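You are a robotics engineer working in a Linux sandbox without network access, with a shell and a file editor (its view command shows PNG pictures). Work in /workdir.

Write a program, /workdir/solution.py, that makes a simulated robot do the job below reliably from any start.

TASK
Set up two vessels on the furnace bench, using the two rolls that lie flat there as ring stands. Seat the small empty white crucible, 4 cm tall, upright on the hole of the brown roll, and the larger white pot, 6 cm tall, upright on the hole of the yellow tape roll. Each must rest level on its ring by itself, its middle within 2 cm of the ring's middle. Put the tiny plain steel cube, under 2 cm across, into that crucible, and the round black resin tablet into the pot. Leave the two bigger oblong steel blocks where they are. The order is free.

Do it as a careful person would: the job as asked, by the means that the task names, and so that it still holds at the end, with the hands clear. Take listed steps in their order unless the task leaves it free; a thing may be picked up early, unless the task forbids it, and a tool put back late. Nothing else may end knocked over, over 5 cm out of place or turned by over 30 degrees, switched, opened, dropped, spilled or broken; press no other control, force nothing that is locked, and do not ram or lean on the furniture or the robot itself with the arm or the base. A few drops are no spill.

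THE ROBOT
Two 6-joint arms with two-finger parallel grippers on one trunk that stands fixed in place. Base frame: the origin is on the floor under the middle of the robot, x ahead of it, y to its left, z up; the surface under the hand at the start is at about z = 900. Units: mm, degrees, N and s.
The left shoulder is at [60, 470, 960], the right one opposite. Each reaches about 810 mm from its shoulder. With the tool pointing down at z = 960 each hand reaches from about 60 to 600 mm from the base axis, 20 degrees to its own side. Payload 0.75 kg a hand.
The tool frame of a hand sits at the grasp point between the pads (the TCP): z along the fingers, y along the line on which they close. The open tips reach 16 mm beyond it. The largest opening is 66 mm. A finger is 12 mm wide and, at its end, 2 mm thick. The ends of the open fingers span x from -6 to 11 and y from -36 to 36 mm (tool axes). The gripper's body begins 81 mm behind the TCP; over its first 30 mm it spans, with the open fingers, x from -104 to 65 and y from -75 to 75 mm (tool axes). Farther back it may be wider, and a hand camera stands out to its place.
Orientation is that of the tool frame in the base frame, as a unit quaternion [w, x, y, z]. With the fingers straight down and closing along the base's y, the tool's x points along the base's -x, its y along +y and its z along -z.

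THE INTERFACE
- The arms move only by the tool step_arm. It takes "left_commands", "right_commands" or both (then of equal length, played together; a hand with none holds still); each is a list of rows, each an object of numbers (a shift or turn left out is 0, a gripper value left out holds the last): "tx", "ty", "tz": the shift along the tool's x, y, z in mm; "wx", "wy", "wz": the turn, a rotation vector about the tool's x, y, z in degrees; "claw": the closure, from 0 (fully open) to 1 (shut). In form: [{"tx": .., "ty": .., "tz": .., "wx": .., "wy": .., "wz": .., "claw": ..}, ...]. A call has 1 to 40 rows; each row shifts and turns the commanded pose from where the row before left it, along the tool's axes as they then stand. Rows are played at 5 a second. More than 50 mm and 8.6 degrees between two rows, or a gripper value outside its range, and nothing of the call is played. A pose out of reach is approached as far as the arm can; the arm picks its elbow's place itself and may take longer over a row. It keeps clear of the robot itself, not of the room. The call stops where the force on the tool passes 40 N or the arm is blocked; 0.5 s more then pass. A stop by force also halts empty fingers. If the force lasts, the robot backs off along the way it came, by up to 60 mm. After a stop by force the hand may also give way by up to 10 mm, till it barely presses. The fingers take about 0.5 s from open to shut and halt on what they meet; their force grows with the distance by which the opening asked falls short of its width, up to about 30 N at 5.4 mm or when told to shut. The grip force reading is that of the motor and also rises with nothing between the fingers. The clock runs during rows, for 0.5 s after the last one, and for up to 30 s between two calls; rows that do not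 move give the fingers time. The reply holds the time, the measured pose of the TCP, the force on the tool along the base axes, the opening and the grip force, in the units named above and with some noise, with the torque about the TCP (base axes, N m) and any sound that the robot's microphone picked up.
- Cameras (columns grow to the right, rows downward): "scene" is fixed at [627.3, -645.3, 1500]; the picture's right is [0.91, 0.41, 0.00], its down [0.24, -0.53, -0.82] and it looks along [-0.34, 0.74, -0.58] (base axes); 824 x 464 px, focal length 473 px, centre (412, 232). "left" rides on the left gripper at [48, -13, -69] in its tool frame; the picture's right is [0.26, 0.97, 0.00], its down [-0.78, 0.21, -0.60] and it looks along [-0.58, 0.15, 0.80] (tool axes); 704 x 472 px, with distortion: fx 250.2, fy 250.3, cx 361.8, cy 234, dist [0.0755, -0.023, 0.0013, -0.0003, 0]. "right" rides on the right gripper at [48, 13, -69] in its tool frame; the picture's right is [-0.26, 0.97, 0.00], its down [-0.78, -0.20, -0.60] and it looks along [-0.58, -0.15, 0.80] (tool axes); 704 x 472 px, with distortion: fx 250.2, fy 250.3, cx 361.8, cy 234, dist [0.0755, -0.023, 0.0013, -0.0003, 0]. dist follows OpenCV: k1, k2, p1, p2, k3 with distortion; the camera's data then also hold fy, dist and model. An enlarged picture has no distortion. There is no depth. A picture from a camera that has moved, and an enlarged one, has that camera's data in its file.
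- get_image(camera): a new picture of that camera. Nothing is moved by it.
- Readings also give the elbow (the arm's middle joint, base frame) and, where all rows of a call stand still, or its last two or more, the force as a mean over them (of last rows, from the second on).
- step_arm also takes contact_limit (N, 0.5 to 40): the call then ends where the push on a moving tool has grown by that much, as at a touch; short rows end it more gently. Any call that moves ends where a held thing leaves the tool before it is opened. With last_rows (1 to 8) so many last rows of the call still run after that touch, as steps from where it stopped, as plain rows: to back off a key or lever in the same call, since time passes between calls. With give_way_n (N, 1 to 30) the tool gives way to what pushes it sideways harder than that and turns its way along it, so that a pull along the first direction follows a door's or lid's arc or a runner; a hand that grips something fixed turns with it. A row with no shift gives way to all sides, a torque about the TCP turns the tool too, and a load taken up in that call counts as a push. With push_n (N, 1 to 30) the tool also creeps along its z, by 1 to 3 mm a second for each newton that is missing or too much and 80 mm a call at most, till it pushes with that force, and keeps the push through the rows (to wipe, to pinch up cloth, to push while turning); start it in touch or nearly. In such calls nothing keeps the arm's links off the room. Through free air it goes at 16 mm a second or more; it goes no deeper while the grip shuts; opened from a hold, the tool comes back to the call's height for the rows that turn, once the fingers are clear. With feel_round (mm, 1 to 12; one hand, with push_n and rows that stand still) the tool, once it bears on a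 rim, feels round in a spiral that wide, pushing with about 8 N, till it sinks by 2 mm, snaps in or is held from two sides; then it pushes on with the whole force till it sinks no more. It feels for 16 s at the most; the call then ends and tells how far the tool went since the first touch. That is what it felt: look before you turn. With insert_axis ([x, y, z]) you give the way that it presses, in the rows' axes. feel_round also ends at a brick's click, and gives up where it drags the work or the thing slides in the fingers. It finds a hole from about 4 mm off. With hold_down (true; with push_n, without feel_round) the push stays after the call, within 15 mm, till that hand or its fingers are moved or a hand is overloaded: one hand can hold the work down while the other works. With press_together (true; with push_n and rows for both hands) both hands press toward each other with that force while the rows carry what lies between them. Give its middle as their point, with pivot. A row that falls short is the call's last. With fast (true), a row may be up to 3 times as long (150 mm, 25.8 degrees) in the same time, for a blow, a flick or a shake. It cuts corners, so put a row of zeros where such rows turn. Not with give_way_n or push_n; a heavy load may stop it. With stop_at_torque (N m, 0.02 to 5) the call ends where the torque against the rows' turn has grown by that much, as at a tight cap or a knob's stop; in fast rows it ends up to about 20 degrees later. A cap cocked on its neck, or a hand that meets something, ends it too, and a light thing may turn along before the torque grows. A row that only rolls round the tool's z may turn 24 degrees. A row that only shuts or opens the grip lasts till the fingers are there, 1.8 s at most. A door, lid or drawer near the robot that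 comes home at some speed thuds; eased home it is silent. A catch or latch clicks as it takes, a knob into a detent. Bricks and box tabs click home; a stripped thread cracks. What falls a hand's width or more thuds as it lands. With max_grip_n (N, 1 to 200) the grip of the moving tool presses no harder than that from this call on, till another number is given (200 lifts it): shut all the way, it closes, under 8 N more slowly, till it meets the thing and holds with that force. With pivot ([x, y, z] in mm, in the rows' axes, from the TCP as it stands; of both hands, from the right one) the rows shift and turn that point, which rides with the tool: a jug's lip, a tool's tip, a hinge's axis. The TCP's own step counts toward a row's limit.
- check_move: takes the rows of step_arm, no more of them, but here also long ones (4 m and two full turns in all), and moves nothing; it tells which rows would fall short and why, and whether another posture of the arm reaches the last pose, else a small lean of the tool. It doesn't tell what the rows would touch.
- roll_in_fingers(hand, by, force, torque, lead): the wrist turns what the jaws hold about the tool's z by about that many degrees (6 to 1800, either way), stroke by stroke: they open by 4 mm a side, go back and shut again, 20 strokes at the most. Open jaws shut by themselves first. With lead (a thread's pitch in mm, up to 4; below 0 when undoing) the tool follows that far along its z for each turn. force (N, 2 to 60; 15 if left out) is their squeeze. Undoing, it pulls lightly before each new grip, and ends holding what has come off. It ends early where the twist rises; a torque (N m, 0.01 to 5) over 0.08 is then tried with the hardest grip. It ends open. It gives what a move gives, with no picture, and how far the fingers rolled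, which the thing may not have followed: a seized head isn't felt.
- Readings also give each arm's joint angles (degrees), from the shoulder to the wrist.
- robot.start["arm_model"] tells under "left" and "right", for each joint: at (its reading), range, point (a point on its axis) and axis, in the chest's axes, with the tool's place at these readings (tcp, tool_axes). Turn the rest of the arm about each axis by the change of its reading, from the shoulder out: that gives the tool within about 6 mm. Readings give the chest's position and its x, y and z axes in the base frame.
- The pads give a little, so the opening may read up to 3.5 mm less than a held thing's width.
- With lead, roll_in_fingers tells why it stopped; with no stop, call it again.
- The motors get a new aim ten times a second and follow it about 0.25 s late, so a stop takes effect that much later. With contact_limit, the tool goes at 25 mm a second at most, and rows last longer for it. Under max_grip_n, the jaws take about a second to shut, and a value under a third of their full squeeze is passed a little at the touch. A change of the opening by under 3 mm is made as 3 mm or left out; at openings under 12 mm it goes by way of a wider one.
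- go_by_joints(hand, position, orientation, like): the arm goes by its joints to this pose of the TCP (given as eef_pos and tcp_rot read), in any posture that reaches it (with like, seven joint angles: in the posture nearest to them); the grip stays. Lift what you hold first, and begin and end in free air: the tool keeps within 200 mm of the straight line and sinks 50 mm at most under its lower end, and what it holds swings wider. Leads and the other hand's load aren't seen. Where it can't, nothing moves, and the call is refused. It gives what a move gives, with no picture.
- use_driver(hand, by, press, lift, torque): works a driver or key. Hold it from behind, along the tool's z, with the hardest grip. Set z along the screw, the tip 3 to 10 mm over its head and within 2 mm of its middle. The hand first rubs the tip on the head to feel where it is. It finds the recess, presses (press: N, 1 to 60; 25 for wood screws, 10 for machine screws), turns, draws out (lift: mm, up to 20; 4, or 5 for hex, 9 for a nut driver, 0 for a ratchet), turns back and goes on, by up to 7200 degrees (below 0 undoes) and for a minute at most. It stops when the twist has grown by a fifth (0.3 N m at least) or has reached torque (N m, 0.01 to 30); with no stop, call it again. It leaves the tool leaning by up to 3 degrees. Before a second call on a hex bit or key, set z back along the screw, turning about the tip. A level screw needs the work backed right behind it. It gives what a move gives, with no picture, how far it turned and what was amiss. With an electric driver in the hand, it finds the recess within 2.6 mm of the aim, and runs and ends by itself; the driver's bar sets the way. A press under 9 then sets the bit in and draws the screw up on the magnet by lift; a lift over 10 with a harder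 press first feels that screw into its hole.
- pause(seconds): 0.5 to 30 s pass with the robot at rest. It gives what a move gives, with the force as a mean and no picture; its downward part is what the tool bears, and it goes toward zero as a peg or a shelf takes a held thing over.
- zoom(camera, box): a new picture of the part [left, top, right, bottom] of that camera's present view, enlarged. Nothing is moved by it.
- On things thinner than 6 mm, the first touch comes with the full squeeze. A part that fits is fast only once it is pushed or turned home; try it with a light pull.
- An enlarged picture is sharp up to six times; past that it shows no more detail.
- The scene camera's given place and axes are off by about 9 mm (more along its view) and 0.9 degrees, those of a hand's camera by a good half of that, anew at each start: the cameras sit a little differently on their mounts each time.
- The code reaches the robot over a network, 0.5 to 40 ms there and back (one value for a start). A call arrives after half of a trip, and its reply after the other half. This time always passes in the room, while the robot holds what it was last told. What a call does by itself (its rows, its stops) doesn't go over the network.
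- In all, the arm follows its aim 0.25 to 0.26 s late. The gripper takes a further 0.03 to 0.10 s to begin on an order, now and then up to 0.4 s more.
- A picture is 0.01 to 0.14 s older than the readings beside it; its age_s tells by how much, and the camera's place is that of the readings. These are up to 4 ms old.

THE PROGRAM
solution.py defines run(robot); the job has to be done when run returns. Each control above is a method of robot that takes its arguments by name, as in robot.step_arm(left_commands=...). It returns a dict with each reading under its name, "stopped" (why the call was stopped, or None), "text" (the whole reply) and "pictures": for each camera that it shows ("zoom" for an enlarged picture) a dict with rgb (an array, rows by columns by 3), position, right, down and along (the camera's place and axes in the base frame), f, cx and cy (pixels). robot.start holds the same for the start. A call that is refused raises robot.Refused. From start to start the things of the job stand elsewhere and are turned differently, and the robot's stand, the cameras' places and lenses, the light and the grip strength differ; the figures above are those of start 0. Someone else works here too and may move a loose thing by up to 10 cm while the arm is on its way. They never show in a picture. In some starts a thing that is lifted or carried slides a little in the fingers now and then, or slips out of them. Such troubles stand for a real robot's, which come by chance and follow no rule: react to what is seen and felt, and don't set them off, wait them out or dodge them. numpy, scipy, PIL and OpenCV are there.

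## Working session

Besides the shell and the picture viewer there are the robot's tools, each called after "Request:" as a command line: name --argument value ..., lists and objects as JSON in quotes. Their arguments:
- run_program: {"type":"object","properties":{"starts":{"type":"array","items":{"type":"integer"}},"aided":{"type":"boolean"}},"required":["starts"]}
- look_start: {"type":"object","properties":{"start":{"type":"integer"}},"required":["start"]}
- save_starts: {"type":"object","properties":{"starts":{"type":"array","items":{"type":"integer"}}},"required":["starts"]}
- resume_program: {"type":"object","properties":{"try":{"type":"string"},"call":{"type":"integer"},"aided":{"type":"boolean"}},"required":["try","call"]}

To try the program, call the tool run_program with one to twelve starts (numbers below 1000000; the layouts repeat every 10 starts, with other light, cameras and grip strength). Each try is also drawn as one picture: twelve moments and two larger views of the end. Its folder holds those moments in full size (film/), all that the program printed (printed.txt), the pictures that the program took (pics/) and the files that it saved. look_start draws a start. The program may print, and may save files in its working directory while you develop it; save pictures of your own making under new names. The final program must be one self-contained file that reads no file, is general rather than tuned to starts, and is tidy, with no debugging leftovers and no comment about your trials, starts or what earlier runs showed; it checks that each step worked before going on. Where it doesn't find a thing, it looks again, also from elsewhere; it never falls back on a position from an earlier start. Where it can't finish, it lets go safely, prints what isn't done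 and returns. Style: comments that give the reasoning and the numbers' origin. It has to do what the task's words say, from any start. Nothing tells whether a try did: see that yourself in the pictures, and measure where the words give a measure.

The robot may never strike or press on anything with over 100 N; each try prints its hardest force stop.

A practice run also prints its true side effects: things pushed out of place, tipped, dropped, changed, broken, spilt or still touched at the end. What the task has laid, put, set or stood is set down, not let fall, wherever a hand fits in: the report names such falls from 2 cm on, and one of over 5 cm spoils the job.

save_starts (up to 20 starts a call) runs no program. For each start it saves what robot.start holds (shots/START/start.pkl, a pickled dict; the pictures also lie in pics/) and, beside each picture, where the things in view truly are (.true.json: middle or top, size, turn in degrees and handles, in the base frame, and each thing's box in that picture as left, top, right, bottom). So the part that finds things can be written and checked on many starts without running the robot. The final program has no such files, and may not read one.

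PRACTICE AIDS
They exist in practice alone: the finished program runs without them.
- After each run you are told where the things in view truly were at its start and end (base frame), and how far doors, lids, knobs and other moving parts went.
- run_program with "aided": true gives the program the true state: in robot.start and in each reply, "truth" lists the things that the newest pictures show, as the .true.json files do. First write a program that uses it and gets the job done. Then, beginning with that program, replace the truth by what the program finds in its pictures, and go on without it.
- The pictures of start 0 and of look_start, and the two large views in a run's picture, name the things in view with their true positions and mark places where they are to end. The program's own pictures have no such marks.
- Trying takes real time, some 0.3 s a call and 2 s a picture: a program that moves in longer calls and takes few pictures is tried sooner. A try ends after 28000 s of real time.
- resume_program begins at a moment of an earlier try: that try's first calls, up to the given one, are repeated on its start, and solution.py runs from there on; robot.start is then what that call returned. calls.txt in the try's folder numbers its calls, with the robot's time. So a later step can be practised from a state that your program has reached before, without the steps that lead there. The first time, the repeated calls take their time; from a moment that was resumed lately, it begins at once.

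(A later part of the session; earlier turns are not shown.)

```bash
cd /workdir; wc -l src/*.py; cat dev/build.sh; cat src/1_geometry.py src/2_models.py
```

```text
  239 src/1_geometry.py
  254 src/2_models.py
  582 src/3_sight.py
  291 src/4_motion.py
  563 src/5_job.py
 1929 total
#!/bin/bash
# usage: build.sh [lib|dev|final] [experiment file]
cd /workdir
cat src/[1-9]_*.py > dev/prog.py
case "$1" in
 dev) cat dev/prog.py ${2:+dev/$2} dev/hook.py > solution.py;;
 final) cp dev/prog.py solution.py;;
esac
"""Seat a crucible and a pot on two rolls; put a steel cube into one and a tablet into the other.

The arm's readings are several degrees and millimetres off, and its force reading is mostly
friction, so the work is done by sight:

* Every thing is a small solid of known size whose edges are fitted to the pictures.
* One Kalman filter holds the places of the things together with the errors of the arms and the
  cameras. Each picture improves all of them.
* Grips and ways are chosen afresh from what is seen, clear of the furniture and the other things.
* Each step is checked in a picture; one that failed is planned again from the new state.

Units are mm, degrees and N. A pose is a 4 x 4 matrix, in the base frame unless said otherwise.
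"""
import collections
import contextlib
import copy
import itertools

import cv2
import numpy as np
from scipy.sparse.csgraph import dijkstra
from scipy.spatial.transform import Rotation

BENCH_Z = 900.0
UP = np.array([0.0, 0.0, 1.0])


class Mishap(Exception):
    """A step did not go as planned."""


# ---------------------------------------------------------------------------------------------
# Poses. These functions also work on stacks of poses.
# ---------------------------------------------------------------------------------------------

def shift(offset):
    offset = np.asarray(offset, float)
    T = np.zeros(offset.shape[:-1] + (4, 4)) + np.eye(4)
    T[..., :3, 3] = offset
    return T


def turn(vector):
    """The pose that turns by a rotation vector."""
    vector = np.radians(np.asarray(vector, float))
    T = shift(np.zeros(vector.shape))
    T[..., :3, :3] = Rotation.from_rotvec(vector.reshape(-1, 3)).as_matrix().reshape(
        vector.shape + (3,))
    return T


def about(axis, angle):
    return turn(np.multiply.outer(angle, np.eye(3)["xyz".index(axis)]))


def place(T):
    return T[..., :3, 3]


def apply(T, points):
    return points @ np.swapaxes(T[..., :3, :3], -1, -2) + T[..., None, :3, 3]


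def nudge(T, step):
    """T shifted by step[:3] and turned about its own origin by step[3:], in the parent's axes."""
    step = np.asarray(step, float)
    moved = turn(step[..., 3:]) @ T
    moved[..., :3, 3] = place(T) + step[..., :3]
    return moved


def difference(A, B):
    """The step that nudges B into A."""
    R = A[..., :3, :3] @ np.swapaxes(B[..., :3, :3], -1, -2)
    vector = Rotation.from_matrix(R.reshape(-1, 3, 3)).as_rotvec(degrees=True)
    return np.concatenate([place(A) - place(B), vector.reshape(R.shape[:-1])], -1)


def backed(poses, distance):
    return poses @ shift(-distance * UP)


def raised(poses, height):
    return shift(height * UP) @ poses


def heading(azimuth, tilt):
    """The tool pointing down and leaning by tilt toward azimuth; the fingers close level."""
    return about("z", azimuth) @ about("y", 180.0 - np.asarray(tilt, float))


def lean(T):
    """How far the z axis of a pose is from upright."""
    return np.degrees(np.arccos(np.clip(T[..., 2, 2], -1, 1)))


def azimuth_of(T):
    """The azimuth of a tool pose, or the yaw of an upright thing: both have a level y axis."""
    return np.degrees(np.arctan2(-T[..., 0, 1], T[..., 1, 1]))


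def line(A, B, pace):
    """Poses on the straight way from A (left out) to B, at most `pace` mm or 6 degrees apart."""
    step = difference(B, A)
    count = int(max(norm(step[:3]) / pace, norm(step[3:]) / 6)) + 1
    return nudge(A, np.outer(np.arange(1, count + 1) / count, step))


def grid(*axes):
    return np.stack(np.meshgrid(*axes, indexing="ij"), -1).reshape(-1, len(axes)).astype(float)


inv = np.linalg.inv


def norm(vectors):
    return np.linalg.norm(vectors, axis=-1)


# ---------------------------------------------------------------------------------------------
# Solids: they give edges to look for, hide what is behind them and are kept clear of.
# ---------------------------------------------------------------------------------------------

def circle(radius, z, corners=32):
    angle = np.arange(corners) * 2 * np.pi / corners
    return np.c_[radius * np.cos(angle), radius * np.sin(angle), np.full(corners, float(z))]


def rectangle(x0, x1, y0, y1, z):
    return np.array([[x0, y0, z], [x1, y0, z], [x1, y1, z], [x0, y1, z]], float)


class Solid:
    """A convex body stacked from polygons, with sample points every `pitch` along its edges.

    An edge's polarity is +1 where the picture is brighter outside it, -1 where it is brighter
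    inside, 0 where that depends on the light. `outline` and `rim` give it for the silhouette and
    for the last polygon; `marks` are further (polygon, polarity) edges on the top face. Without
    a `foot`, the first polygon is no edge: the solid goes on into another there.
    """

    wall = None  # its thickness, if the solid is an open cup

    def __init__(self, rings, pitch, outline=0, rim=0, marks=(), creases=True, foot=True):
        rings = np.array(rings, float)
        levels, n = rings.shape[:2]
        self.rings, self.outline = rings, outline
        self.middle = rings.mean((0, 1))
        self.radius = norm(rings - self.middle).max()
        sides = [rings[[k, k, k + 1, k + 1], [i, (i + 1) % n, (i + 1) % n, i]]
                 for k in range(levels - 1) for i in range(n)]
        faces = [rings[0], *sides, rings[-1]]
        centres = np.array([f.mean(0) for f in faces])
        normals = np.array([np.cross(f - c, np.roll(f, -1, 0) - c).sum(0)
                            for f, c in zip(faces, centres)])
        normals *= (np.sign((normals * (centres - self.middle)).sum(1)) / norm(normals))[:, None]
        self.normals, self.offsets = normals, (normals * centres).sum(1)
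        top = len(faces) - 1

        def face(k, i):
            return 0 if k < 0 else top if k == levels - 1 else 1 + k * n + i % n

        edges = [(rings[k, i], rings[k, (i + 1) % n], face(k - 1, i), face(k, i),
                  rim * (k == levels - 1)) for k in range(not foot, levels) for i in range(n)]
        edges += [(rings[k, i], rings[k + 1, i], face(k, i - 1), face(k, i), 0)
                  for k in range(levels - 1) for i in range(n)]
        # The inner edge of a cup's rim is only sharp on the near side, where it hides the wall.
        beside = [face(levels - 2, i) if self.wall else top for i in range(n)]
        edges += [(ring[i], ring[(i + 1) % n], top, beside[i], polarity)
                  for ring, polarity in marks for i in range(n)]
        samples = []
        for a, b, one, other, polarity in edges:
            count = max(1, round(norm(b - a) / pitch))
            samples += [(a + (j + 0.5) / count * (b - a), (b - a) / count, (one, other), polarity)
                        for j in range(count)]
        self.points, self.steps, self.faces, self.polarity = map(np.array, zip(*samples))
        self.is_mark = self.faces[:, 0] == top
        self.sharp = self.is_mark | creases & (normals[self.faces].prod(1).sum(1) < 0.7)
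        # Outward is away from the middle of the top face for its edges, else from the body's.
        on_top = (self.faces == top).any(1)
        self.outward = self.points - np.where(on_top[:, None], centres[-1], self.middle)

    def edges_from(self, eye):
        """Indices and polarities of the samples on the silhouette and on visible creases."""
        facing = (self.normals @ eye > self.offsets)[self.faces]
        silhouette = (facing[:, 0] != facing[:, 1]) & ~self.is_mark
        index = np.flatnonzero(silhouette | self.sharp & facing.all(1))
        polarity = np.where(facing[:, 1], self.polarity, 0) + self.outline * silhouette
        return index, polarity[index]

    def hides(self, eye, points, grow):
        """Which of the sight lines from the eye to the points pass through the grown solid."""
        near = self.normals @ eye - self.offsets - grow
        far = points @ self.normals.T - self.offsets - grow
        crossing = near / (near - far + 1e-9)
        enter = np.where((near > 0) & (far <= 0), crossing, 0).max(-1)
        leave = np.where((near <= 0) & (far > 0), crossing, 1).min(-1)
        return (enter < leave) & ~((near > 0) & (far > 0)).any(-1)

    def skin(self, spacing):
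        """Points spread over the surface; the corners are among them."""
        caps = self.rings[[0, -1]].mean(1, keepdims=True) + 0 * self.rings[0]
        rings, cloud = [caps[0], *self.rings, caps[1]], []
        for low, high in zip(rings, rings[1:]):
            for t in np.linspace(0, 1, 2 + int(norm(high - low).max() / spacing)):
                ring = low + t * (high - low)
                for a, b in zip(ring, np.roll(ring, -1, 0)):
                    cloud.append(np.linspace(a, b, 1 + int(norm(b - a) / spacing), False))
        cloud = np.concatenate([*self.rings, *cloud])
        return cloud[np.unique(cloud // (0.6 * spacing), axis=0, return_index=True)[1]]


class Box(Solid):
    def __init__(self, x0, x1, y0, y1, z0, z1, pitch=6.0):
        super().__init__([rectangle(x0, x1, y0, y1, z0), rectangle(x0, x1, y0, y1, z1)], pitch)
        self.half, self.heights = np.array([x1 - x0, y1 - y0, z1 - z0]) / 2, (z0, z1)

    def distance(self, points):
        gap = np.abs(points - self.middle) - self.half
        return norm(np.maximum(gap, 0)) + np.minimum(gap.max(-1), 0)


class Round(Solid):
    """A turned body with a profile of (radius, z); with a wall thickness, an open cup."""

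    def __init__(self, profile, wall=None, marks=(), pitch=0.7, **looks):
        self.radii, self.heights = np.array(profile, float).T
        self.wall = wall
        marks = [(circle(radius, self.heights[-1]), polarity) for radius, polarity in marks]
        super().__init__([circle(*level) for level in profile], pitch, marks=marks, **looks)

    def distance(self, points):
        z = points[..., 2]
        side = norm(points[..., :2]) - np.interp(z, self.heights, self.radii)
        if self.wall:
            side = np.maximum(side, -side - self.wall)
        end = np.maximum(z - self.heights[-1], self.heights[0] - z)
        return (np.hypot(np.maximum(side, 0), np.maximum(end, 0))
                + np.minimum(np.maximum(side, end), 0))


# ---------------------------------------------------------------------------------------------
# What there is. The sizes were measured in enlarged pictures. A thing's frame sits in the middle
# of its foot.
# ---------------------------------------------------------------------------------------------

class Body:
    """Solids that move as one. Its pose is `base`, nudged by six numbers of the filter."""

    def __init__(self, name, solids, rests=(), colour=None, tolerance=0.2, base=None, holder=None):
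        self.name, self.solids = name, solids
        self.variants = [solids]    # a box is modelled upright, once for each way round
        self.rests = list(rests)    # the ways it can lie on the bench,
        self.falls = []             # and further ones once it has gone missing
        self.colour = colour        # test on the logarithm of its top's colour over the bench's
        self.tolerance = tolerance  # how well its edges match the model
        self.count = 25             # how many of its edge samples have errors of their own
        self.base = base            # None while its place is unknown
        self.holder = holder        # the arm in whose tool frame `base` is given
        self.doubted = False        # the last picture that should have shown it did not
        self.handled = False        # it may since have come to lie on top of something
        self.last_seen = None       # where to search first when it is missing
        self.searched = 0           # for each place on the bench, how often it was sought there
        self.vessel = None          # the vessel that it may have got into
        self.votes = 0              # signs that it is in there, less those that it is not
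        self.slot = None

    @property
    def shape(self):
        return self.solids[0]

    @property
    def height(self):
        return self.shape.rings[-1, 0, 2]

    @property
    def inside(self):
        return self.votes >= 2

    @property
    def missing(self):
        return not self.holder and not self.inside and (self.base is None or self.doubted)


def turned(rest, step, span=180):
    return list(about("z", np.arange(0, span, step)) @ rest)


def fallen(shape):
    """The poses of a round thing that lies on one of the stretches of its wall."""
    poses = []
    for slope in np.degrees(np.arctan2(np.diff(shape.radii), np.diff(shape.heights))):
        T = about("y", 90 - slope) @ shift(-shape.middle)
        poses += turned(raised(T, -apply(T, shape.rings)[..., 2].min()), 15, 360)
    return poses


def is_yellow(c):
    return min(c[0], c[1]) - c[2] > 0.4


def is_brown(c):
    return c[0] - c[1] > 0.04 and not is_yellow(c)


def is_grey(c):
    return np.ptp(c) < 0.4


def is_white(c):
    return is_grey(c) and c.mean() > -0.15


def is_black(c):
    return is_grey(c) and c.mean() < -0.28


# The crucible is as wide as the brown roll's hole 15 mm above its foot. The pot's foot is wider
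# than the tape's hole. The floors of both vessels are 6 mm thick.
SINKS = {("crucible", "brown roll"): 15}
FLOOR = 6


def make_things():
    """The loose things, the easiest to recognise first: each find rules out places for the next."""
    upright = [np.eye(4)]
    block = Box(-20, 20, -15, 15, 0, 16, 0.7)
    stud = Round([(13, 0), (13, 77)])
    cubes = [[Box(-x / 2, x / 2, -y / 2, y / 2, 0, z, 0.7)]
             for z, y, x in itertools.permutations((14, 16, 18))]
    pot = Round([(28, 0), (32, 60)], wall=3, rim=-1, marks=[(29, 1)])
    crucible = Round([(13, 0), (19.9, 15), (22.9, 40)], wall=2.2, rim=-1, marks=[(20.7, 1)])
    things = [
        Body("yellow roll", [Round([(45, 0), (45, 50)], marks=[(24, 1)])], upright, is_yellow),
        Body("brown roll", [Round([(50, 0), (50, 40)], marks=[(22, -1), (19.5, 1)])], upright,
             is_brown),
        Body("pot", [pot], upright, is_white),
        Body("crucible", [crucible], upright, is_white, tolerance=0.35),
        Body("tablet", [Round([(18, 0), (18, 22)], outline=1)], upright, is_black),
        Body("block", [block], turned(np.eye(4), 10), is_grey, tolerance=0.3),
        Body("second block", [block], turned(np.eye(4), 10), is_grey, tolerance=0.3),
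        Body("stud", [stud], upright, is_grey, tolerance=0.5),
        Body("second stud", [stud], upright, is_grey, tolerance=0.5),
        Body("cube", cubes[0], turned(np.eye(4), 15), is_grey, tolerance=0.3),
    ]
    things = {thing.name: thing for thing in things}
    things["cube"].variants = cubes
    for name in ("pot", "crucible", "tablet"):
        things[name].falls = fallen(things[name].shape)
    return things


def make_furniture():
    """Bench, furnace and oven, from the bench's front edge in line with the furnace's middle.

    The first body has the edges that are sharp enough to look for; the second has the parts that
    are only to be kept clear of.
    """
    plain = [Box(0, 650, -685, 1460, -30, 0),        # bench top
             Box(260, 580, -380, 140, 0, 12),        # furnace: base plate,
             Box(270, 526, -375, -150, 12, 122),     # control box,
             Box(329, 556, -125, 125, 190, 250),     # chamber,
             Box(328, 329, -45, 45, 198, 245),       # warning label,
             Box(331, 531, -100, 100, 250, 280),     # lid
             Box(200, 618, 390, 850, 15, 496),       # oven: housing,
             Box(180, 200, 390, 850, 118, 496)]      # door
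    rough = [Box(307, 540, -120, 120, 12, 190),      # quench pot and the chamber's legs
             Box(253, 330, -47, 47, 175, 191),       # handle of the drop gate
             Box(312, 330, -68, 68, 170, 196),       # drop gate
             Box(340, 380, -20, 20, 280, 325),       # knob of the lid
             Box(243, 270, -219, -185, 49, 83),      # heat switch
             Box(100, 220, -630, -375, 0, 30),       # fire brick
             Box(136, 180, 427, 443, 253, 362),      # oven: handle,
             Box(172, 200, 650, 810, 44, 80),        # dials,
             Box(260, 310, 362, 390, 0, 40),         # fixing bracket
             Box(120, 650, 850, 1460, 0, 500)]       # whatever stands beyond the oven
    return Body("furniture", plain, list(about("z", np.arange(-6.0, 7, 2))), tolerance=2.0), rough


# The hand, in the tool frame. A finger is a wedge, 10 mm wide and 2 mm thick at its end, given
# here for the shut hand; it only touches things with its last few millimetres.
TIP = np.array([3.0, 0.0, 16.0])
MAX_OPENING = 66.0
FINGER_TIP = Solid([rectangle(-15.6, 15.6, 3.8, 18.4, -22), rectangle(-1.95, 7.9, 0, 1.9, 16)],
                   pitch=0.7, outline=1, creases=False, foot=False)
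FINGER_ROOT = Solid([rectangle(-20, 20, 8, 38, -81), rectangle(-28, 29, 5, 37, -48),
                     rectangle(-15.6, 15.6, 3.8, 18.4, -22)], pitch=6.0)
HAND_CAMERA = Box(32, 70, -30, 30, -112, -62)
HAND_PARTS = [Box(-32, 32, -76, 76, -112, -81),      # rail
              Box(-108, -32, -26, 26, -140, -81),    # unused camera and its bracket
              Box(-34, 34, -34, 34, -225, -112)]     # motors, up to the wrist
MIRROR = np.diag([1.0, -1.0, 1.0, 1.0])


def finger_frames(opening):
    return [side @ shift([0, opening / 2, 0]) for side in (np.eye(4), MIRROR)]


# ---------------------------------------------------------------------------------------------
# The arm: waist, shoulder, elbow, and a roll-pitch-roll wrist.
# ---------------------------------------------------------------------------------------------

# From robot.start["arm_model"]; the upper arm is cranked forward by atan(60 / 300).
UPPER_ARM, FOREARM, WRIST_TO_TCP, CRANK = 305.85, 300.0, 199.8, 11.23
LINK = Box(-40, 40, -40, 40, -30, 330, pitch=50)

# The filter's numbers for one arm, and how large they may be. The joints' zeros are off, most of
# all in the wrist; the links sag under their weight; the camera sits askew on the hand. What
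# this does not explain is called play, and is forgotten as the arm moves on.
ZEROS, SAG, STAND, PLAY, MOUNT = (slice(0, 6), slice(6, 9), slice(9, 12), slice(12, 18),
                                  slice(18, 24))
ARM_SPREAD = np.array([1, 1, 1, 3, 2.5, 2, 0.6, 0.6, 0.6, 5, 5, 5,
                       1.2, 1.2, 1.2, 0.3, 0.3, 0.3, 4, 4, 4, 0.35, 0.35, 0.35])


# A joint stops short of its command by its friction, around an offset from the arm's weight
# (degrees, from readings after moves in both directions). Both are adapted after each move.
FRICTION = np.array([0.15, 0.88, 0.47, 0.18, 0.28, 0.15])
DROOP = np.array([0, -0.3, -0.2, 0, 0, 0])


class Arm:
    """Kinematics and present readings. Both arms' joints are counted as the right one's are."""

    def __init__(self, name, start):
        self.name = name
        self.shoulder = np.add(start["chest position"], start["arm_model"][name]["point"][1])
        self.side = np.sign(self.shoulder[1])
        self.read(start)
        self.mount = inv(self.forward(self.joints)) @ camera_pose(start["pictures"][name])
        self.command = self.joints.copy()  # where the motors were last told to go
        self.friction, self.droop = FRICTION.copy(), DROOP.copy()
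        self.load, self.gripped = None, 0.0  # what it holds, and the opening when it took that
        self.tried = []                      # the poses at which it set out to grip something
        self.slot = None

    def read(self, reply):
        T = shift(reply[self.name + "_eef_pos"])
        T[:3, :3] = Rotation.from_quat(np.roll(reply[self.name + "_tcp_rot"], -1)).as_matrix()
        self.joints = self.inverse(T)
        self.opening = reply[self.name + "_opening"]

    def links(self, q):
        """Poses at the shoulder, the elbow and the TCP, each with z along its link."""
        upper = shift(self.shoulder) @ about("z", q[..., 0]) @ about("y", q[..., 1] + CRANK)
        fore = upper @ shift(UPPER_ARM * UP) @ about("y", q[..., 2] - CRANK)
        wrist = about("z", q[..., 3]) @ about("y", q[..., 4]) @ about("z", q[..., 5])
        return upper, fore, fore @ shift(FOREARM * UP) @ wrist @ shift(WRIST_TO_TCP * UP)

    def forward(self, q):
        return self.links(q)[2]

    def inverse(self, T):
        """Joints with the elbow up and the wrist bent down; out of reach, with a straight arm."""
        wrist = place(T) - WRIST_TO_TCP * T[..., :3, 2] - self.shoulder
        span = np.clip(norm(wrist), 10, UPPER_ARM + FOREARM)

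        def corner(a, b):
            return np.degrees(np.arccos(np.clip((a * a + span ** 2 - b * b) / (2 * a * span),
                                                -1, 1)))

        waist = np.degrees(np.arctan2(wrist[..., 1], wrist[..., 0]))
        slope = np.degrees(np.arctan2(norm(wrist[..., :2]), wrist[..., 2]))
        shoulder = slope - corner(UPPER_ARM, FOREARM) - CRANK
        forearm = slope + corner(FOREARM, UPPER_ARM)
        W = about("y", -forearm) @ about("z", -waist) @ T
        last = np.degrees([np.arctan2(W[..., 1, 2], W[..., 0, 2]), np.radians(lean(W)),
                           np.arctan2(W[..., 2, 1], -W[..., 2, 0])])
        return np.stack([waist, shoulder, forearm - shoulder, *last], -1)

    def joint_errors(self, q, errors):
        """Wrong zeros, and a sag that grows with the lever of each link's weight."""
        upper = np.sin(np.radians(q[..., 1] + CRANK))
        fore = np.sin(np.radians(q[..., 1] + q[..., 2]))
        hand = np.sin(np.radians(q[..., 1] + q[..., 2] + q[..., 4]))
        sag = errors[..., SAG] * np.stack([upper + (fore + hand) / 2, fore + hand / 2, hand], -1)
        return errors[..., ZEROS] + sag @ np.eye(6)[[1, 2, 4]]

    def true_pose(self, q, errors):
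        T = self.forward(q + self.joint_errors(q, errors))
        return shift(errors[..., STAND]) @ nudge(T, errors[..., PLAY])

    def joints_for(self, T, errors):
        """The joint readings at which the tool truly is at T."""
        q = self.inverse(nudge(shift(-errors[STAND]) @ T, -errors[PLAY]))
        return q - self.joint_errors(q - self.joint_errors(q, errors), errors)


def camera_pose(picture):
    T = shift(picture["position"])
    u, _, v = np.linalg.svd(np.array([picture["right"], picture["down"], picture["along"]]).T)
    T[:3, :3] = u @ v
    return T
```

```bash
cd /workdir; cat src/3_sight.py
```

```text
# ---------------------------------------------------------------------------------------------
# Edges in a picture.
# ---------------------------------------------------------------------------------------------

class View:
    """One picture, ready for measuring. Points are given in the camera's frame."""

    def __init__(self, camera, picture):
        self.camera, self.given = camera, camera_pose(picture)
        self.focal = np.float32([picture["f"], picture.get("fy", picture["f"])])
        self.centre = np.float32([picture["cx"], picture["cy"]]) - 0.5
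        self.distortion = np.float32(picture.get("dist", np.zeros(5)))
        self.size = np.array(picture["rgb"].shape[1::-1])
        # In the logarithm an edge is as strong in dim light as in bright; the offset keeps the
        # grain of black things small.
        self.image = cv2.GaussianBlur(np.log(picture["rgb"].astype(np.float32) + 25), (0, 0), 0.8)
        gx, gy = (cv2.Sobel(self.image, cv2.CV_32F, 1 - k, k) / 8 for k in (0, 1))
        xx, xy, yy = (cv2.GaussianBlur((a * b).mean(2), (0, 0), 1.0)
                      for a, b in ((gx, gx), (gx, gy), (gy, gy)))
        self.strength = np.sqrt(xx + yy)
        self.faint = max(0.006, 2.5 * np.percentile(self.strength, 30))
        # Twice the angle of the edge at each pixel, as a vector that fades with faint edges.
        self.directions = np.dstack([xx - yy, 2 * xy]) / (xx + yy + self.faint ** 2)[..., None]
        self.mask = None

    def without(self, segments):
        """The same view, blind within three pixels of some line segments."""
        view = copy.copy(self)
        view.mask = np.ones(self.strength.shape, np.uint8)
        cv2.polylines(view.mask, np.int32(np.round(self.pixels(segments))), False, 0, 6)
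        view.directions = self.directions * view.mask[..., None]
        return view

    def pixels(self, points):
        depth = np.maximum(points[..., 2], 1.0)
        x, y = (np.clip(points[..., k] / depth, -4, 4) for k in (0, 1))
        if self.distortion.any():
            k1, k2, p1, p2 = self.distortion[:4]
            r2 = np.minimum(x * x + y * y, 3.2)  # the polynomial only holds inside the picture
            gain = 1 + r2 * (k1 + k2 * r2) + 2 * (p1 * y + p2 * x)
            x, y = x * gain + p2 * r2, y * gain + p1 * r2
        return np.stack([x, y], -1) * self.focal + self.centre

    def shows(self, points):
        pixels = self.pixels(points)
        shown = (points[..., 2] > 10) & ((pixels > 4) & (pixels < self.size - 5)).all(-1)
        if self.mask is not None:
            column, row = np.int32(np.round(pixels[shown])).T
            shown[shown] = self.mask[row, column]
        return shown

    def scale(self, points):
        """Pixels per mm."""
        return self.focal[0] / norm(points)

    @staticmethod
    def sample(image, pixels):
        flat = np.float32(pixels).reshape(-1, pixels.shape[-2], 2)
        return cv2.remap(image, flat, None, cv2.INTER_LINEAR).reshape(pixels.shape[:-1] + (-1,))

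    def agreement(self, pixels, normals):
        """1 where a clear edge has the given normal, 0 on plain ground, -1 across an edge."""
        x, y = normals.T
        found = self.sample(self.directions, pixels)
        return found[..., 0] * (x * x - y * y) + found[..., 1] * (2 * x * y)

    def nearest_edges(self, pixels, normals, polarity, reach):
        """How far along each normal the best edge lies, and how strong it is."""
        k = np.arange(-reach, reach + 1)
        line = pixels[:, None] + np.arange(-reach - 2, reach + 3)[:, None] * normals[:, None]
        along = (normals[:, ::-1] * [1, -1])[:, None]
        profile = sum(self.sample(self.image, line + j * along) for j in (-1, 0, 1)) / 3
        slope = (profile[:, 2:] - profile[:, :-2]) / 2
        strength = np.sqrt((slope ** 2).mean(2)) * (slope.mean(2) * polarity[:, None] >= 0)
        before, here, after = strength[:, :-2], strength[:, 1:-1], strength[:, 2:]
        peaks = here * ((here >= before) & (here > after))
        best = np.argmax(np.sqrt(peaks) * np.exp(-(k / (0.8 * reach)) ** 2), 1)
        a, b, c, peak = (v[np.arange(len(best)), best] for v in (before, here, after, peaks))
        return k[best] + np.clip((a - c) / np.minimum(2 * (a - 2 * b + c), -1e-9), -0.5, 0.5), peak


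class Outline:
    """Samples, some pixels apart, of the edges that a body at `relative` shows to a view."""

    def __init__(self, view, body, relative, hidden=None, gap=3.0):
        self.body, self.support, self.least_support = body, 0.0, 0.0
        eye, parts = place(inv(relative)), []
        for solid in body.solids:
            index, polarity = solid.edges_from(eye)
            parts.append((solid.points[index], solid.steps[index], solid.outward[index], polarity))
        self.points, self.steps, outward, polarity = map(np.concatenate, zip(*parts))
        seen = apply(relative, self.points)
        pixels, normals = self.project(view, relative)
        outside = view.pixels(apply(relative, self.points + 0.01 * outward)) - pixels
        polarity = polarity * np.sign((outside * normals).sum(1))
        length = norm(view.pixels(apply(relative, self.points + self.steps)) - pixels)
        spaced = np.diff(np.cumsum(np.minimum(length, 50)) // gap, prepend=0) > 0
        keep = spaced & view.shows(seen)
        if hidden and keep.any():
            keep[keep] = ~hidden(seen[keep], body)
        self.share = keep.sum() / max(spaced.sum(), 1)
        self.points, self.steps, self.polarity = self.points[keep], self.steps[keep], polarity[keep]
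        self.scale = np.median(view.scale(seen[keep])) if keep.any() else 0.0

    def __len__(self):
        return len(self.points)

    def project(self, view, relative):
        pixels = view.pixels(apply(relative, self.points))
        along = view.pixels(apply(relative, self.points + 0.1 * self.steps)) - pixels
        return pixels, along[:, ::-1] * [1, -1] / (norm(along)[:, None] + 1e-9)

    def measure(self, view, relatives, reach):
        """Misfits, their change from the first pose to each of the others, and their weights.

        Also notes the support: the share of the samples that lie on an edge of the picture, over
        all of them and in the direction where it is least.
        """
        pixels, normals = self.project(view, relatives[0])
        noise = np.hypot(0.4, self.body.tolerance * self.scale)
        reach = int(max(reach, 2.5 * noise))
        misfit, strength = view.nearest_edges(pixels, normals, self.polarity, reach)
        clear = view.agreement(pixels + misfit[:, None] * normals, normals) > 0.35
        clear &= strength > 0.7 * view.faint
        matched = clear & (np.abs(misfit) < 0.4 + 1.5 * noise)
        self.support = matched.mean()
        across = (normals @ circle(1, 0)[:16, :2].T) ** 4
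        self.least_support = (matched @ across / (across.sum(0) + 1)).min()
        change = ((view.pixels(apply(relatives[1:], self.points)) - pixels) * normals).sum(-1)
        spread = max(noise, reach / 4)
        weight = clear * strength / (strength + view.faint) / (spread ** 2 + misfit ** 2)
        return misfit, change, weight * min(1, self.body.count / len(self))


# ---------------------------------------------------------------------------------------------
# What the robot believes, and how a picture changes that.
# ---------------------------------------------------------------------------------------------

# Spreads of a pose: along x, y, z and about them.
ON_BENCH = np.array([5, 5, 0.3, 0.1, 0.1, 8])
PERCHED = np.array([5, 5, 3, 6, 6, 0])
IN_HAND = np.array([2, 1, 2, 2, 4, 4])
SCENE_CAMERA = np.array([10, 10, 10, 0.7, 0.7, 0.7])

# The gap that the fingers leave to other loose things; where no way has that, they may graze them.
WIDE_BERTH, GRAZING = 2.5, -1.5

# Every place on the bench before the furnace and the oven, in the furniture's frame.
GROUND = grid(2.5 * np.arange(180), 2.5 * np.arange(-180, 320), [0])

# About 0.8 of the outline of a thing in its place lies on edges, and 0.1 if it has gone. A chance
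# fit has up to 0.3, and more if the outline has few samples or is the best of a whole search.
GONE = 0.25


def blurred(values, width):
    """Values for the places of GROUND, smoothed over some millimetres."""
    return cv2.GaussianBlur(np.float32(values).reshape(180, -1), (0, 0), width / 2.5).ravel()


def perched(solid, T):
    return apply(T, solid.rings)[..., 2].min() > BENCH_Z + 5


def confirmed(outline):
    return outline.support > 0.3 + 1.2 / np.sqrt(max(len(outline), 50))


def recognised(outline):
    return (outline.share > min(0.35 + 10 / len(outline), 0.5) and outline.least_support > 0.3
            and outline.support > 0.36 + 1.6 / np.sqrt(len(outline)))


class World:
    """The filter: six numbers for the scene camera and for each body, and each arm's errors."""

    def __init__(self, start):
        self.arms = {name: Arm(name, start) for name in ("left", "right")}
        self.things = make_things()
        self.furniture, self.fittings = make_furniture()
        spreads = list(SCENE_CAMERA)
        for owner in (*self.arms.values(), self.furniture, *self.things.values()):
            spread = ARM_SPREAD if isinstance(owner, Arm) else np.zeros(6)
            owner.slot = slice(len(spreads), len(spreads) + len(spread))
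            spreads += list(spread)
        self.state = np.zeros(len(spreads))
        self.covariance = np.diag(np.square(spreads))
        self.berth = WIDE_BERTH

    # Poses; given a stack of states, these give a stack of poses.

    def tool(self, arm, state=None):
        state = self.state if state is None else state
        return arm.true_pose(arm.joints, state[..., arm.slot])

    def pose(self, body, state=None):
        state = self.state if state is None else state
        T = nudge(body.base, state[..., body.slot]) if body.slot else body.base
        return self.tool(body.holder, state) @ T if body.holder else T

    def camera(self, view, state=None):
        state = self.state if state is None else state
        if view.camera not in self.arms:
            return nudge(view.given, state[..., :6])
        arm = self.arms[view.camera]
        return self.tool(arm, state) @ nudge(arm.mount, state[..., arm.slot][..., MOUNT])

    def placed(self):
        return [thing for thing in self.things.values() if thing.base is not None]

    # Changes that do not come from a picture.

    def put(self, body, T, spread, holder=None):
        """Start a body's estimate afresh, at T in the base frame or in its holder's tool frame."""
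        body.base, body.holder, body.doubted, body.searched = T, holder, False, 0
        self.state[body.slot] = 0
        self.covariance[body.slot] = self.covariance[:, body.slot] = 0
        self.loosen(body.slot, spread)

    def loosen(self, slot, spread):
        self.covariance[slot, slot] += np.diag(np.square(spread))

    def arm_moved(self, arm, distance):
        """The play holds for some 150 mm, and what is in the fingers may have crept."""
        keep = np.exp(-distance / 150)
        play = slice(arm.slot.start + PLAY.start, arm.slot.start + PLAY.stop)
        self.state[play] *= keep
        self.covariance[play] *= keep
        self.covariance[:, play] *= keep
        self.loosen(play, ARM_SPREAD[PLAY] * np.sqrt(1.02 - keep ** 2))
        if arm.load:
            self.loosen(arm.load.slot, IN_HAND / 4)

    # Occlusion.

    def arm_solids(self, arm):
        """(solid, pose) for the fingers, and for the rest of the arm."""
        T = self.tool(arm)
        fingers = [(part, T @ frame) for frame in finger_frames(arm.opening)
                   for part in (FINGER_TIP, FINGER_ROOT)]
        rest = [(part, T) for part in (HAND_CAMERA, *HAND_PARTS)]
        return fingers, rest + [(LINK, link) for link in arm.links(arm.joints)[:2]]

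    def screen(self, view):
        """A test for points in the camera's frame: are they hidden, other than by a given body?"""
        blockers = [(thing.shape, self.pose(thing), thing, 1.0) for thing in self.placed()]
        if self.furniture.base is not None:
            T = self.pose(self.furniture)
            # Shrunk a little, the boxes hide neither their own edges nor what stands on them.
            blockers += [(box, T, None, -2.0) for box in self.furniture.solids + self.fittings]
        for arm in self.arms.values():
            fingers, rest = self.arm_solids(arm)
            if arm.name == view.camera:
                blockers += [(solid, T, FINGER_TIP, 1.0) for solid, T in fingers]
            else:
                blockers += [(*part, None, 4.0) for part in fingers + rest]
        camera = self.camera(view)
        blockers = [(solid, inv(T) @ camera, owner, grow) for solid, T, owner, grow in blockers]

        def hidden(points, body):
            result = np.zeros(len(points), bool)
            rays = points / norm(points)[:, None]
            for solid, T, owner, grow in blockers:
                if owner and body and owner in (body, body.solids[0]):
                    continue
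                middle = (solid.middle - place(T)) @ T[:3, :3]
                near = middle @ middle - (rays @ middle) ** 2 < (solid.radius + 5) ** 2
                if near.any():
                    result[near] |= solid.hides(place(T), apply(T, points[near]), grow)
            return result
        return hidden

    # Fitting.

    def outlines(self, view, bodies, state):
        hidden, camera = self.screen(view), inv(self.camera(view, state))
        found = [Outline(view, body, camera @ self.pose(body, state), hidden) for body in bodies]
        return [outline for outline in found if len(outline) >= 8]

    def relatives(self, view, outlines, states):
        cameras = inv(self.camera(view, states))
        return [cameras @ self.pose(outline.body, states) for outline in outlines]

    def fit(self, view, outlines, state, covariance, reaches=(6, 4, 3, 2, 2)):
        """Iterated Kalman update from `state` on; edges are sought ever nearer to the outlines."""
        free = np.flatnonzero(np.diag(covariance) > 0)
        prior, step = covariance[np.ix_(free, free)], 0.01
        probes = np.vstack([np.zeros(len(state)), step * np.eye(len(state))[free]])
        state, covariance = state.copy(), covariance.copy()
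        for reach in reaches:
            information, pull = np.zeros_like(prior), np.zeros(len(free))
            for outline, T in zip(outlines, self.relatives(view, outlines, state + probes)):
                used = np.flatnonzero(np.abs(T[1:] - T[0]).max((1, 2)) > 1e-7)
                misfit, change, weight = outline.measure(view, T[np.r_[0, used + 1]], reach)
                information[np.ix_(used, used)] += (change * weight) @ change.T / step ** 2
                pull[used] += change @ (weight * misfit) / step
            posterior = np.linalg.solve(np.eye(len(free)) + prior @ information, prior)
            pull += information @ (state - self.state)[free]
            state[free] = self.state[free] + posterior @ pull
< truncated lines 302-324 >
...rials = grid(*(np.arange(-n, n + 1) * 3 / max(n, 1) for n in counts))
        states = self.state + trials @ mix[:, :3].T @ ways
        scores = view.agreement(pixels(states), normals).mean(-1) - 0.004 * norm(trials) ** 2
        return states[scores.argmax()], spreads[0]

    def update(self, view, bodies):
        """Fit the bodies together and keep the result; those that the picture denies are left out.

        Returns the outlines of the bodies that are in view.
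        """
        outlines = self.outlines(view, bodies, self.state)
        trusted = outlines
        while trusted:
            state, spread = self.align(view, trusted)
            if spread > 3:
                state = self.fit(view, trusted, state, self.covariance, (10, 8, 6))[0]
                if trusted is not outlines:
                    bodies = [outline.body for outline in trusted]
                fresh = self.outlines(view, bodies, state) or trusted
                outlines = [outline for outline in outlines if outline not in trusted] + fresh
                trusted = fresh
            state, covariance = self.fit(view, trusted, state, self.covariance)
            denied = [outline.support for outline in trusted if not confirmed(outline)]
            if not denied:
                self.state, self.covariance = state, covariance
                break
            trusted = [outline for outline in trusted
                       if confirmed(outline) or outline.support > min(denied) + 0.1]
        return outlines

    def fingers(self, view):
        arm = self.arms.get(view.camera)
        return [Body("finger", [FINGER_TIP], base=frame, holder=arm)
                for frame in finger_frames(arm.opening)] if arm else []

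    def absorb(self, view):
        """Learn from a picture. Returns the things that it shows where they were believed to be."""
        self.update(view, self.fingers(view))
        bodies = [body for body in (self.furniture, *self.things.values()) if body.base is not None]
        shown = []
        for outline in self.update(view, bodies):
            thing, gone = outline.body, outline.support < GONE
            size = outline.scale * thing.shape.radius  # in pixels; small outlines are less telling
            in_sight = outline.share > 0.4
            if confirmed(outline) and (in_sight or not thing.doubted):
                shown.append(thing)
                thing.doubted = False
            elif thing is not self.furniture and in_sight and size > (12 if gone else 22):
                thing.doubted, thing.last_seen = True, place(self.pose(thing))
                if gone and size > 22 and not thing.holder:
                    thing.base = None
        return shown

    # Searching.

    def ground(self, thing, clearance, perches=False):
        """The places on the bench, and which of them are so far from all else that stands there.

        With `perches`, places on a flat top that a thing could fall onto count as well.
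        """
        room = self.pose(self.furniture)
        spots = apply(room, GROUND) * [1, 1, 0] + BENCH_Z * UP
        plate, *tall = self.furniture.solids[1:] + self.fittings
        others = [(other.shape, self.pose(other), other.name) for other in self.placed()
                  if other is not thing and not other.holder and not other.doubted]
        # What is perched may stand on the very thing that is sought.
        others = [other for other in others if not perched(*other[:2])]
        others = [(plate, room, "plate"), *others] + [(box, room, "") for box in tall]
        # The label on a block looks too much like the cube to search for that there.
        tops = ("plate", "roll") + ("block",) * isinstance(thing.shape, Round)
        free, probes = np.ones(len(spots), bool), spots + 10 * UP
        for solid, T, name in others:
            near = np.flatnonzero(norm(spots - apply(T, solid.middle[None])) < solid.radius + 100)
            gap = solid.distance(apply(inv(T), probes[near]))
            on_top = (gap < -1) & (perches and name.endswith(tops))
            free[near] &= on_top | (gap > clearance)
            sunk = SINKS.get((thing.name, name), 0) * (norm((spots[near] - place(T))[:, :2]) < 10)
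            spots[near, 2] += on_top * (solid.heights[-1] - sunk)
        return spots, free

    def likeliest(self, thing):
        """The best place to search next, and its odds: 1 where it was never searched.

        A thing is likely to be near where it was last seen, or else among the other things.
        """
        spots, free = self.ground(thing, 0.5 * thing.shape.radius, thing.handled)
        hints = [place(self.pose(other)) for other in self.placed() if not other.holder]
        hints = [thing.last_seen] if thing.last_seen is not None else hints or [spots.mean(0)]
        distance = np.min([norm((spots - hint)[:, :2]) for hint in hints], 0)
        odds = free * 0.4 ** thing.searched / (1 + (distance / 100) ** 4)
        k = np.argmax(odds * blurred(odds, 25))
        thing.searched = thing.searched + (norm(spots - spots[k]) < 30)  # even if it stays hidden
        return spots[k], odds[k]

    def candidates(self, view, body, spots, rests, hidden=None):
        """The poses on the given spots at which the body's edges agree best with the picture."""
        camera = inv(self.camera(view))
        scores = np.zeros((len(spots), len(rests)))
        # Within 80 mm the same edges face the camera.
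        cells = (spots[:, :2] // 80) @ [1000, 1]
        for cell in np.unique(cells):
            chosen = cells == cell
            middle = spots[chosen].mean(0)
            offsets = np.float32((spots[chosen] - middle) @ camera[:3, :3].T)[:, None]
            for k, rest in enumerate(rests):
                T = camera @ shift(middle) @ rest
                gap = max(3, body.shape.radius * view.scale(place(T)) / (25 if hidden else 4))
                outline = Outline(view, body, T, hidden, gap)
                if len(outline):
                    pixels = view.pixels(np.float32(apply(T, outline.points)) + offsets)
                    scores[chosen, k] = view.agreement(pixels, outline.project(view, T)[1]).mean(1)
        best, poses = scores.max(1, initial=0), []
        while len(poses) < 5 and best.max(initial=0) > 0.15:
            k = best.argmax()
            poses.append(shift(spots[k]) @ rests[scores[k].argmax()])
            best[norm(spots - spots[k]) < 12] = 0
        return poses

    def lodged(self, view, thing):
        """Candidates for a thing that has fallen askew into a hole that it fits."""
        poses = []
        for roll in self.placed():
            sunk = SINKS.get((thing.name, roll.name))
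            for angle in (15, 30, 45) if sunk else ():
                height = roll.height + angle / 9  # leaning, it rides up on the hole's edge
                spots = apply(self.pose(roll), grid([-5, 0, 5], [-5, 0, 5], [height]))
                rests = turned(about("y", angle) @ shift(-sunk * UP), 20, 360)
                poses += self.candidates(view, thing, spots, rests)[:1]
        return poses

    def try_pose(self, view, body, solids, T, spread):
        """Fit a body alone, starting at T, without keeping anything: its outline and its pose."""
        trial = copy.copy(self)
        trial.state, trial.covariance = self.state.copy(), np.zeros_like(self.covariance)
        before = vars(body).copy()
        body.solids = solids
        trial.put(body, T, spread)
        outlines = trial.outlines(view, [body], trial.state)
        if outlines:
            state = trial.fit(view, outlines, trial.state, trial.covariance, (4, 3, 2, 2))[0]
            T = trial.pose(body, state)
        vars(body).update(before)
        return (outlines[0] if outlines else None), T

    def shade(self, view, points, body):
        """The median colour, as a logarithm, at those of some points that are in sight."""
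        points = apply(inv(self.camera(view)), points)
        points = points[view.shows(points) & ~self.screen(view)(points, body)]
        if not len(points):
            return np.full(3, np.nan)
        return np.median(view.sample(view.image, view.pixels(points)), 0)

    def colour(self, view, thing, T):
        """The colour of a thing's top, or of its rim, against the bench around it."""
        inset = 0.95 if thing.shape.wall else 0.8
        top = apply(T, thing.shape.rings[-1] * [inset, inset, 1])
        bench = np.concatenate([circle(thing.shape.radius + gap, BENCH_Z) for gap in (20, 45)])
        bench += place(T) * [1, 1, 0]
        return self.shade(view, top, thing) - self.shade(view, bench, None)

    def unexplained(self, view, thing):
        """The view without the edges of all else that is known: chance fits are made of those."""
        bodies = [self.furniture, *self.fingers(view), *self.placed()]
        bodies = [body for body in bodies if body is not thing and not body.doubted]
        outlines = self.outlines(view, bodies, self.state)
        segments = [apply(T, outline.points[:, None] + [[-0.5], [0.5]] * outline.steps[:, None])
                    for outline, T in zip(outlines, self.relatives(view, outlines, self.state))]
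        return view.without(np.concatenate(segments)) if segments else view

    def find(self, view, thing, near=None, within=130):
        """Search the bench, or a part of it, for a thing. True if it was found."""
        spots, free = self.ground(thing, 0.5 * thing.shape.radius, thing.handled)
        if near is not None:
            free &= norm((spots - near)[:, :2]) < within
        middles = apply(inv(self.camera(view)), spots + 0.6 * thing.height * UP)
        # Under 8 pixels in radius, any speck would fit.
        size = view.scale(middles) * thing.shape.radius
        seen = free & view.shows(middles) & (size > 8)
        seen[seen] = ~self.screen(view)(middles[seen], thing)
        if not seen.any():
            return False
        thing.searched = thing.searched + seen * np.minimum(size / 20, 1)
        # Places just out of sight compete too, or a thing there would be fitted beside itself.
        usable = free & (blurred(seen, 8) > 0.02)
        rest, fits = self.unexplained(view, thing), []
        starts = self.candidates(rest, thing, spots[usable], thing.rests)
        if thing.last_seen is not None:
            starts += self.candidates(rest, thing, spots[usable], thing.falls)
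            starts += self.lodged(rest, thing)
        for start, solids in itertools.product(starts, thing.variants):
            spread = ON_BENCH * [1, 1, 1, 1, 1, isinstance(thing.shape, Box) or lean(start) > 45]
            if perched(thing.shape, start):
                spread = np.maximum(spread, PERCHED)
            # The camera's height is as unsure as 2 mm, which from near by changes a thing's size.
            loose = np.maximum(spread, [0, 0, 2, 0, 0, 0])
            outline, T = self.try_pose(rest, thing, solids, start, loose)
            if outline and recognised(outline) and thing.colour(self.colour(view, thing, T)):
                # It takes a clearly better fit to change one's mind about which side is up.
                fits.append((outline.support + 0.04 * (solids is thing.solids), solids,
                             raised(T, start[2, 3] - T[2, 3]), spread))
        if fits:
            _, thing.solids, T, spread = max(fits, key=lambda fit: fit[0])
            # The wide spread ties the new place to the errors of the camera that saw it.
            self.put(thing, T, spread * [6, 6, 1, 1, 1, 1])
            self.state, self.covariance = self.fit(
                view, self.outlines(view, [thing], self.state), self.state, self.covariance, (3, 2))
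        return bool(fits)

    def look_inside(self, view, thing):
        """1 if a view shows a thing in its vessel, -1 if that looks empty, 0 if it cannot tell."""
        vessel = thing.vessel
        T = inv(self.camera(view)) @ self.pose(vessel)
        eye, mouth = place(inv(T)), vessel.shape.radii[-1] - vessel.shape.wall
        if eye[2] < vessel.height or view.scale(place(T)) * mouth < 22:
            return 0
        # The middle of the vessel at the height of a content's top, where it is seen past the rim.
        points = grid(*2 * [np.arange(-13, 13, 0.5)], [22])
        points = points[norm(points[:, :2]) < 13]
        crossing = points + (eye - points) * (vessel.height - 22) / (eye[2] - 22)
        seen = apply(T, points)
        keep = (norm(crossing[:, :2]) < mouth - 3) & view.shows(seen)
        keep &= ~self.screen(view)(seen, vessel)
        if keep.mean() < 0.5:
            return 0
        pixels = view.pixels(seen[keep])
        if thing.colour is is_black:
            # Against the rim, the tablet has a log brightness of -1 to -1.4. An empty floor has
            # -0.3 to -0.7, but comes near to the tablet in the hand's shadow.
            rim = apply(self.pose(vessel), vessel.shape.rings[-1] * [0.95, 0.95, 1])
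            shade = np.median(view.sample(view.image, pixels), 0) - self.shade(view, rim, vessel)
            return int(shade.mean() < -1.0) - int(shade.mean() > -0.85)
        # An empty vessel is softly shaded, by under 0.1 a pixel. The cube's edges have 0.13 or
        # more, unless only its far side is seen against the wall.
        edges = np.percentile(view.sample(view.strength, pixels), 97)
        return int(edges > 0.125) - int(edges < 0.1 and keep.mean() > 0.65)

    def find_furniture(self, view):
        """The robot stands somewhere in front of the bench, about square to it."""
        furniture, spots = self.furniture, grid(np.arange(150, 480, 5), np.arange(-520, 200, 5),
                                                [BENCH_Z])
        # A fit is easily caught by neighbouring edges. So it is begun again from around the best
        # so far, with another height of the camera and another x, y and yaw of the furniture.
        varied = np.eye(len(self.state))[[2, *furniture.slot.start + np.array([0, 1, 5])]]
        kicks = grid([0, -8, 8], [0, -12, 12], [0, -12, 12], [0, -1.2, 1.2]) @ varied
        for T in self.candidates(view, furniture, spots, furniture.rests, self.screen(view)):
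            self.put(furniture, T, [30, 30, 0.3, 0.05, 0.05, 2])
            outlines, support, best = self.outlines(view, [furniture], self.state), 0, self.state
            for kick in np.tile(kicks, (2, 1)) if outlines else ():
                state, covariance = self.fit(view, outlines, best + kick, self.covariance,
                                             (9, 6, 4, 3, 2, 2))
                if outlines[0].support > support:
                    support, best = outlines[0].support, state
            if support > 0.55:
                self.state, self.covariance = best, covariance
                # From now on the things tell more: its corners are round and its seams many.
                furniture.count = 1
                return True
            furniture.base = None
        return False
```

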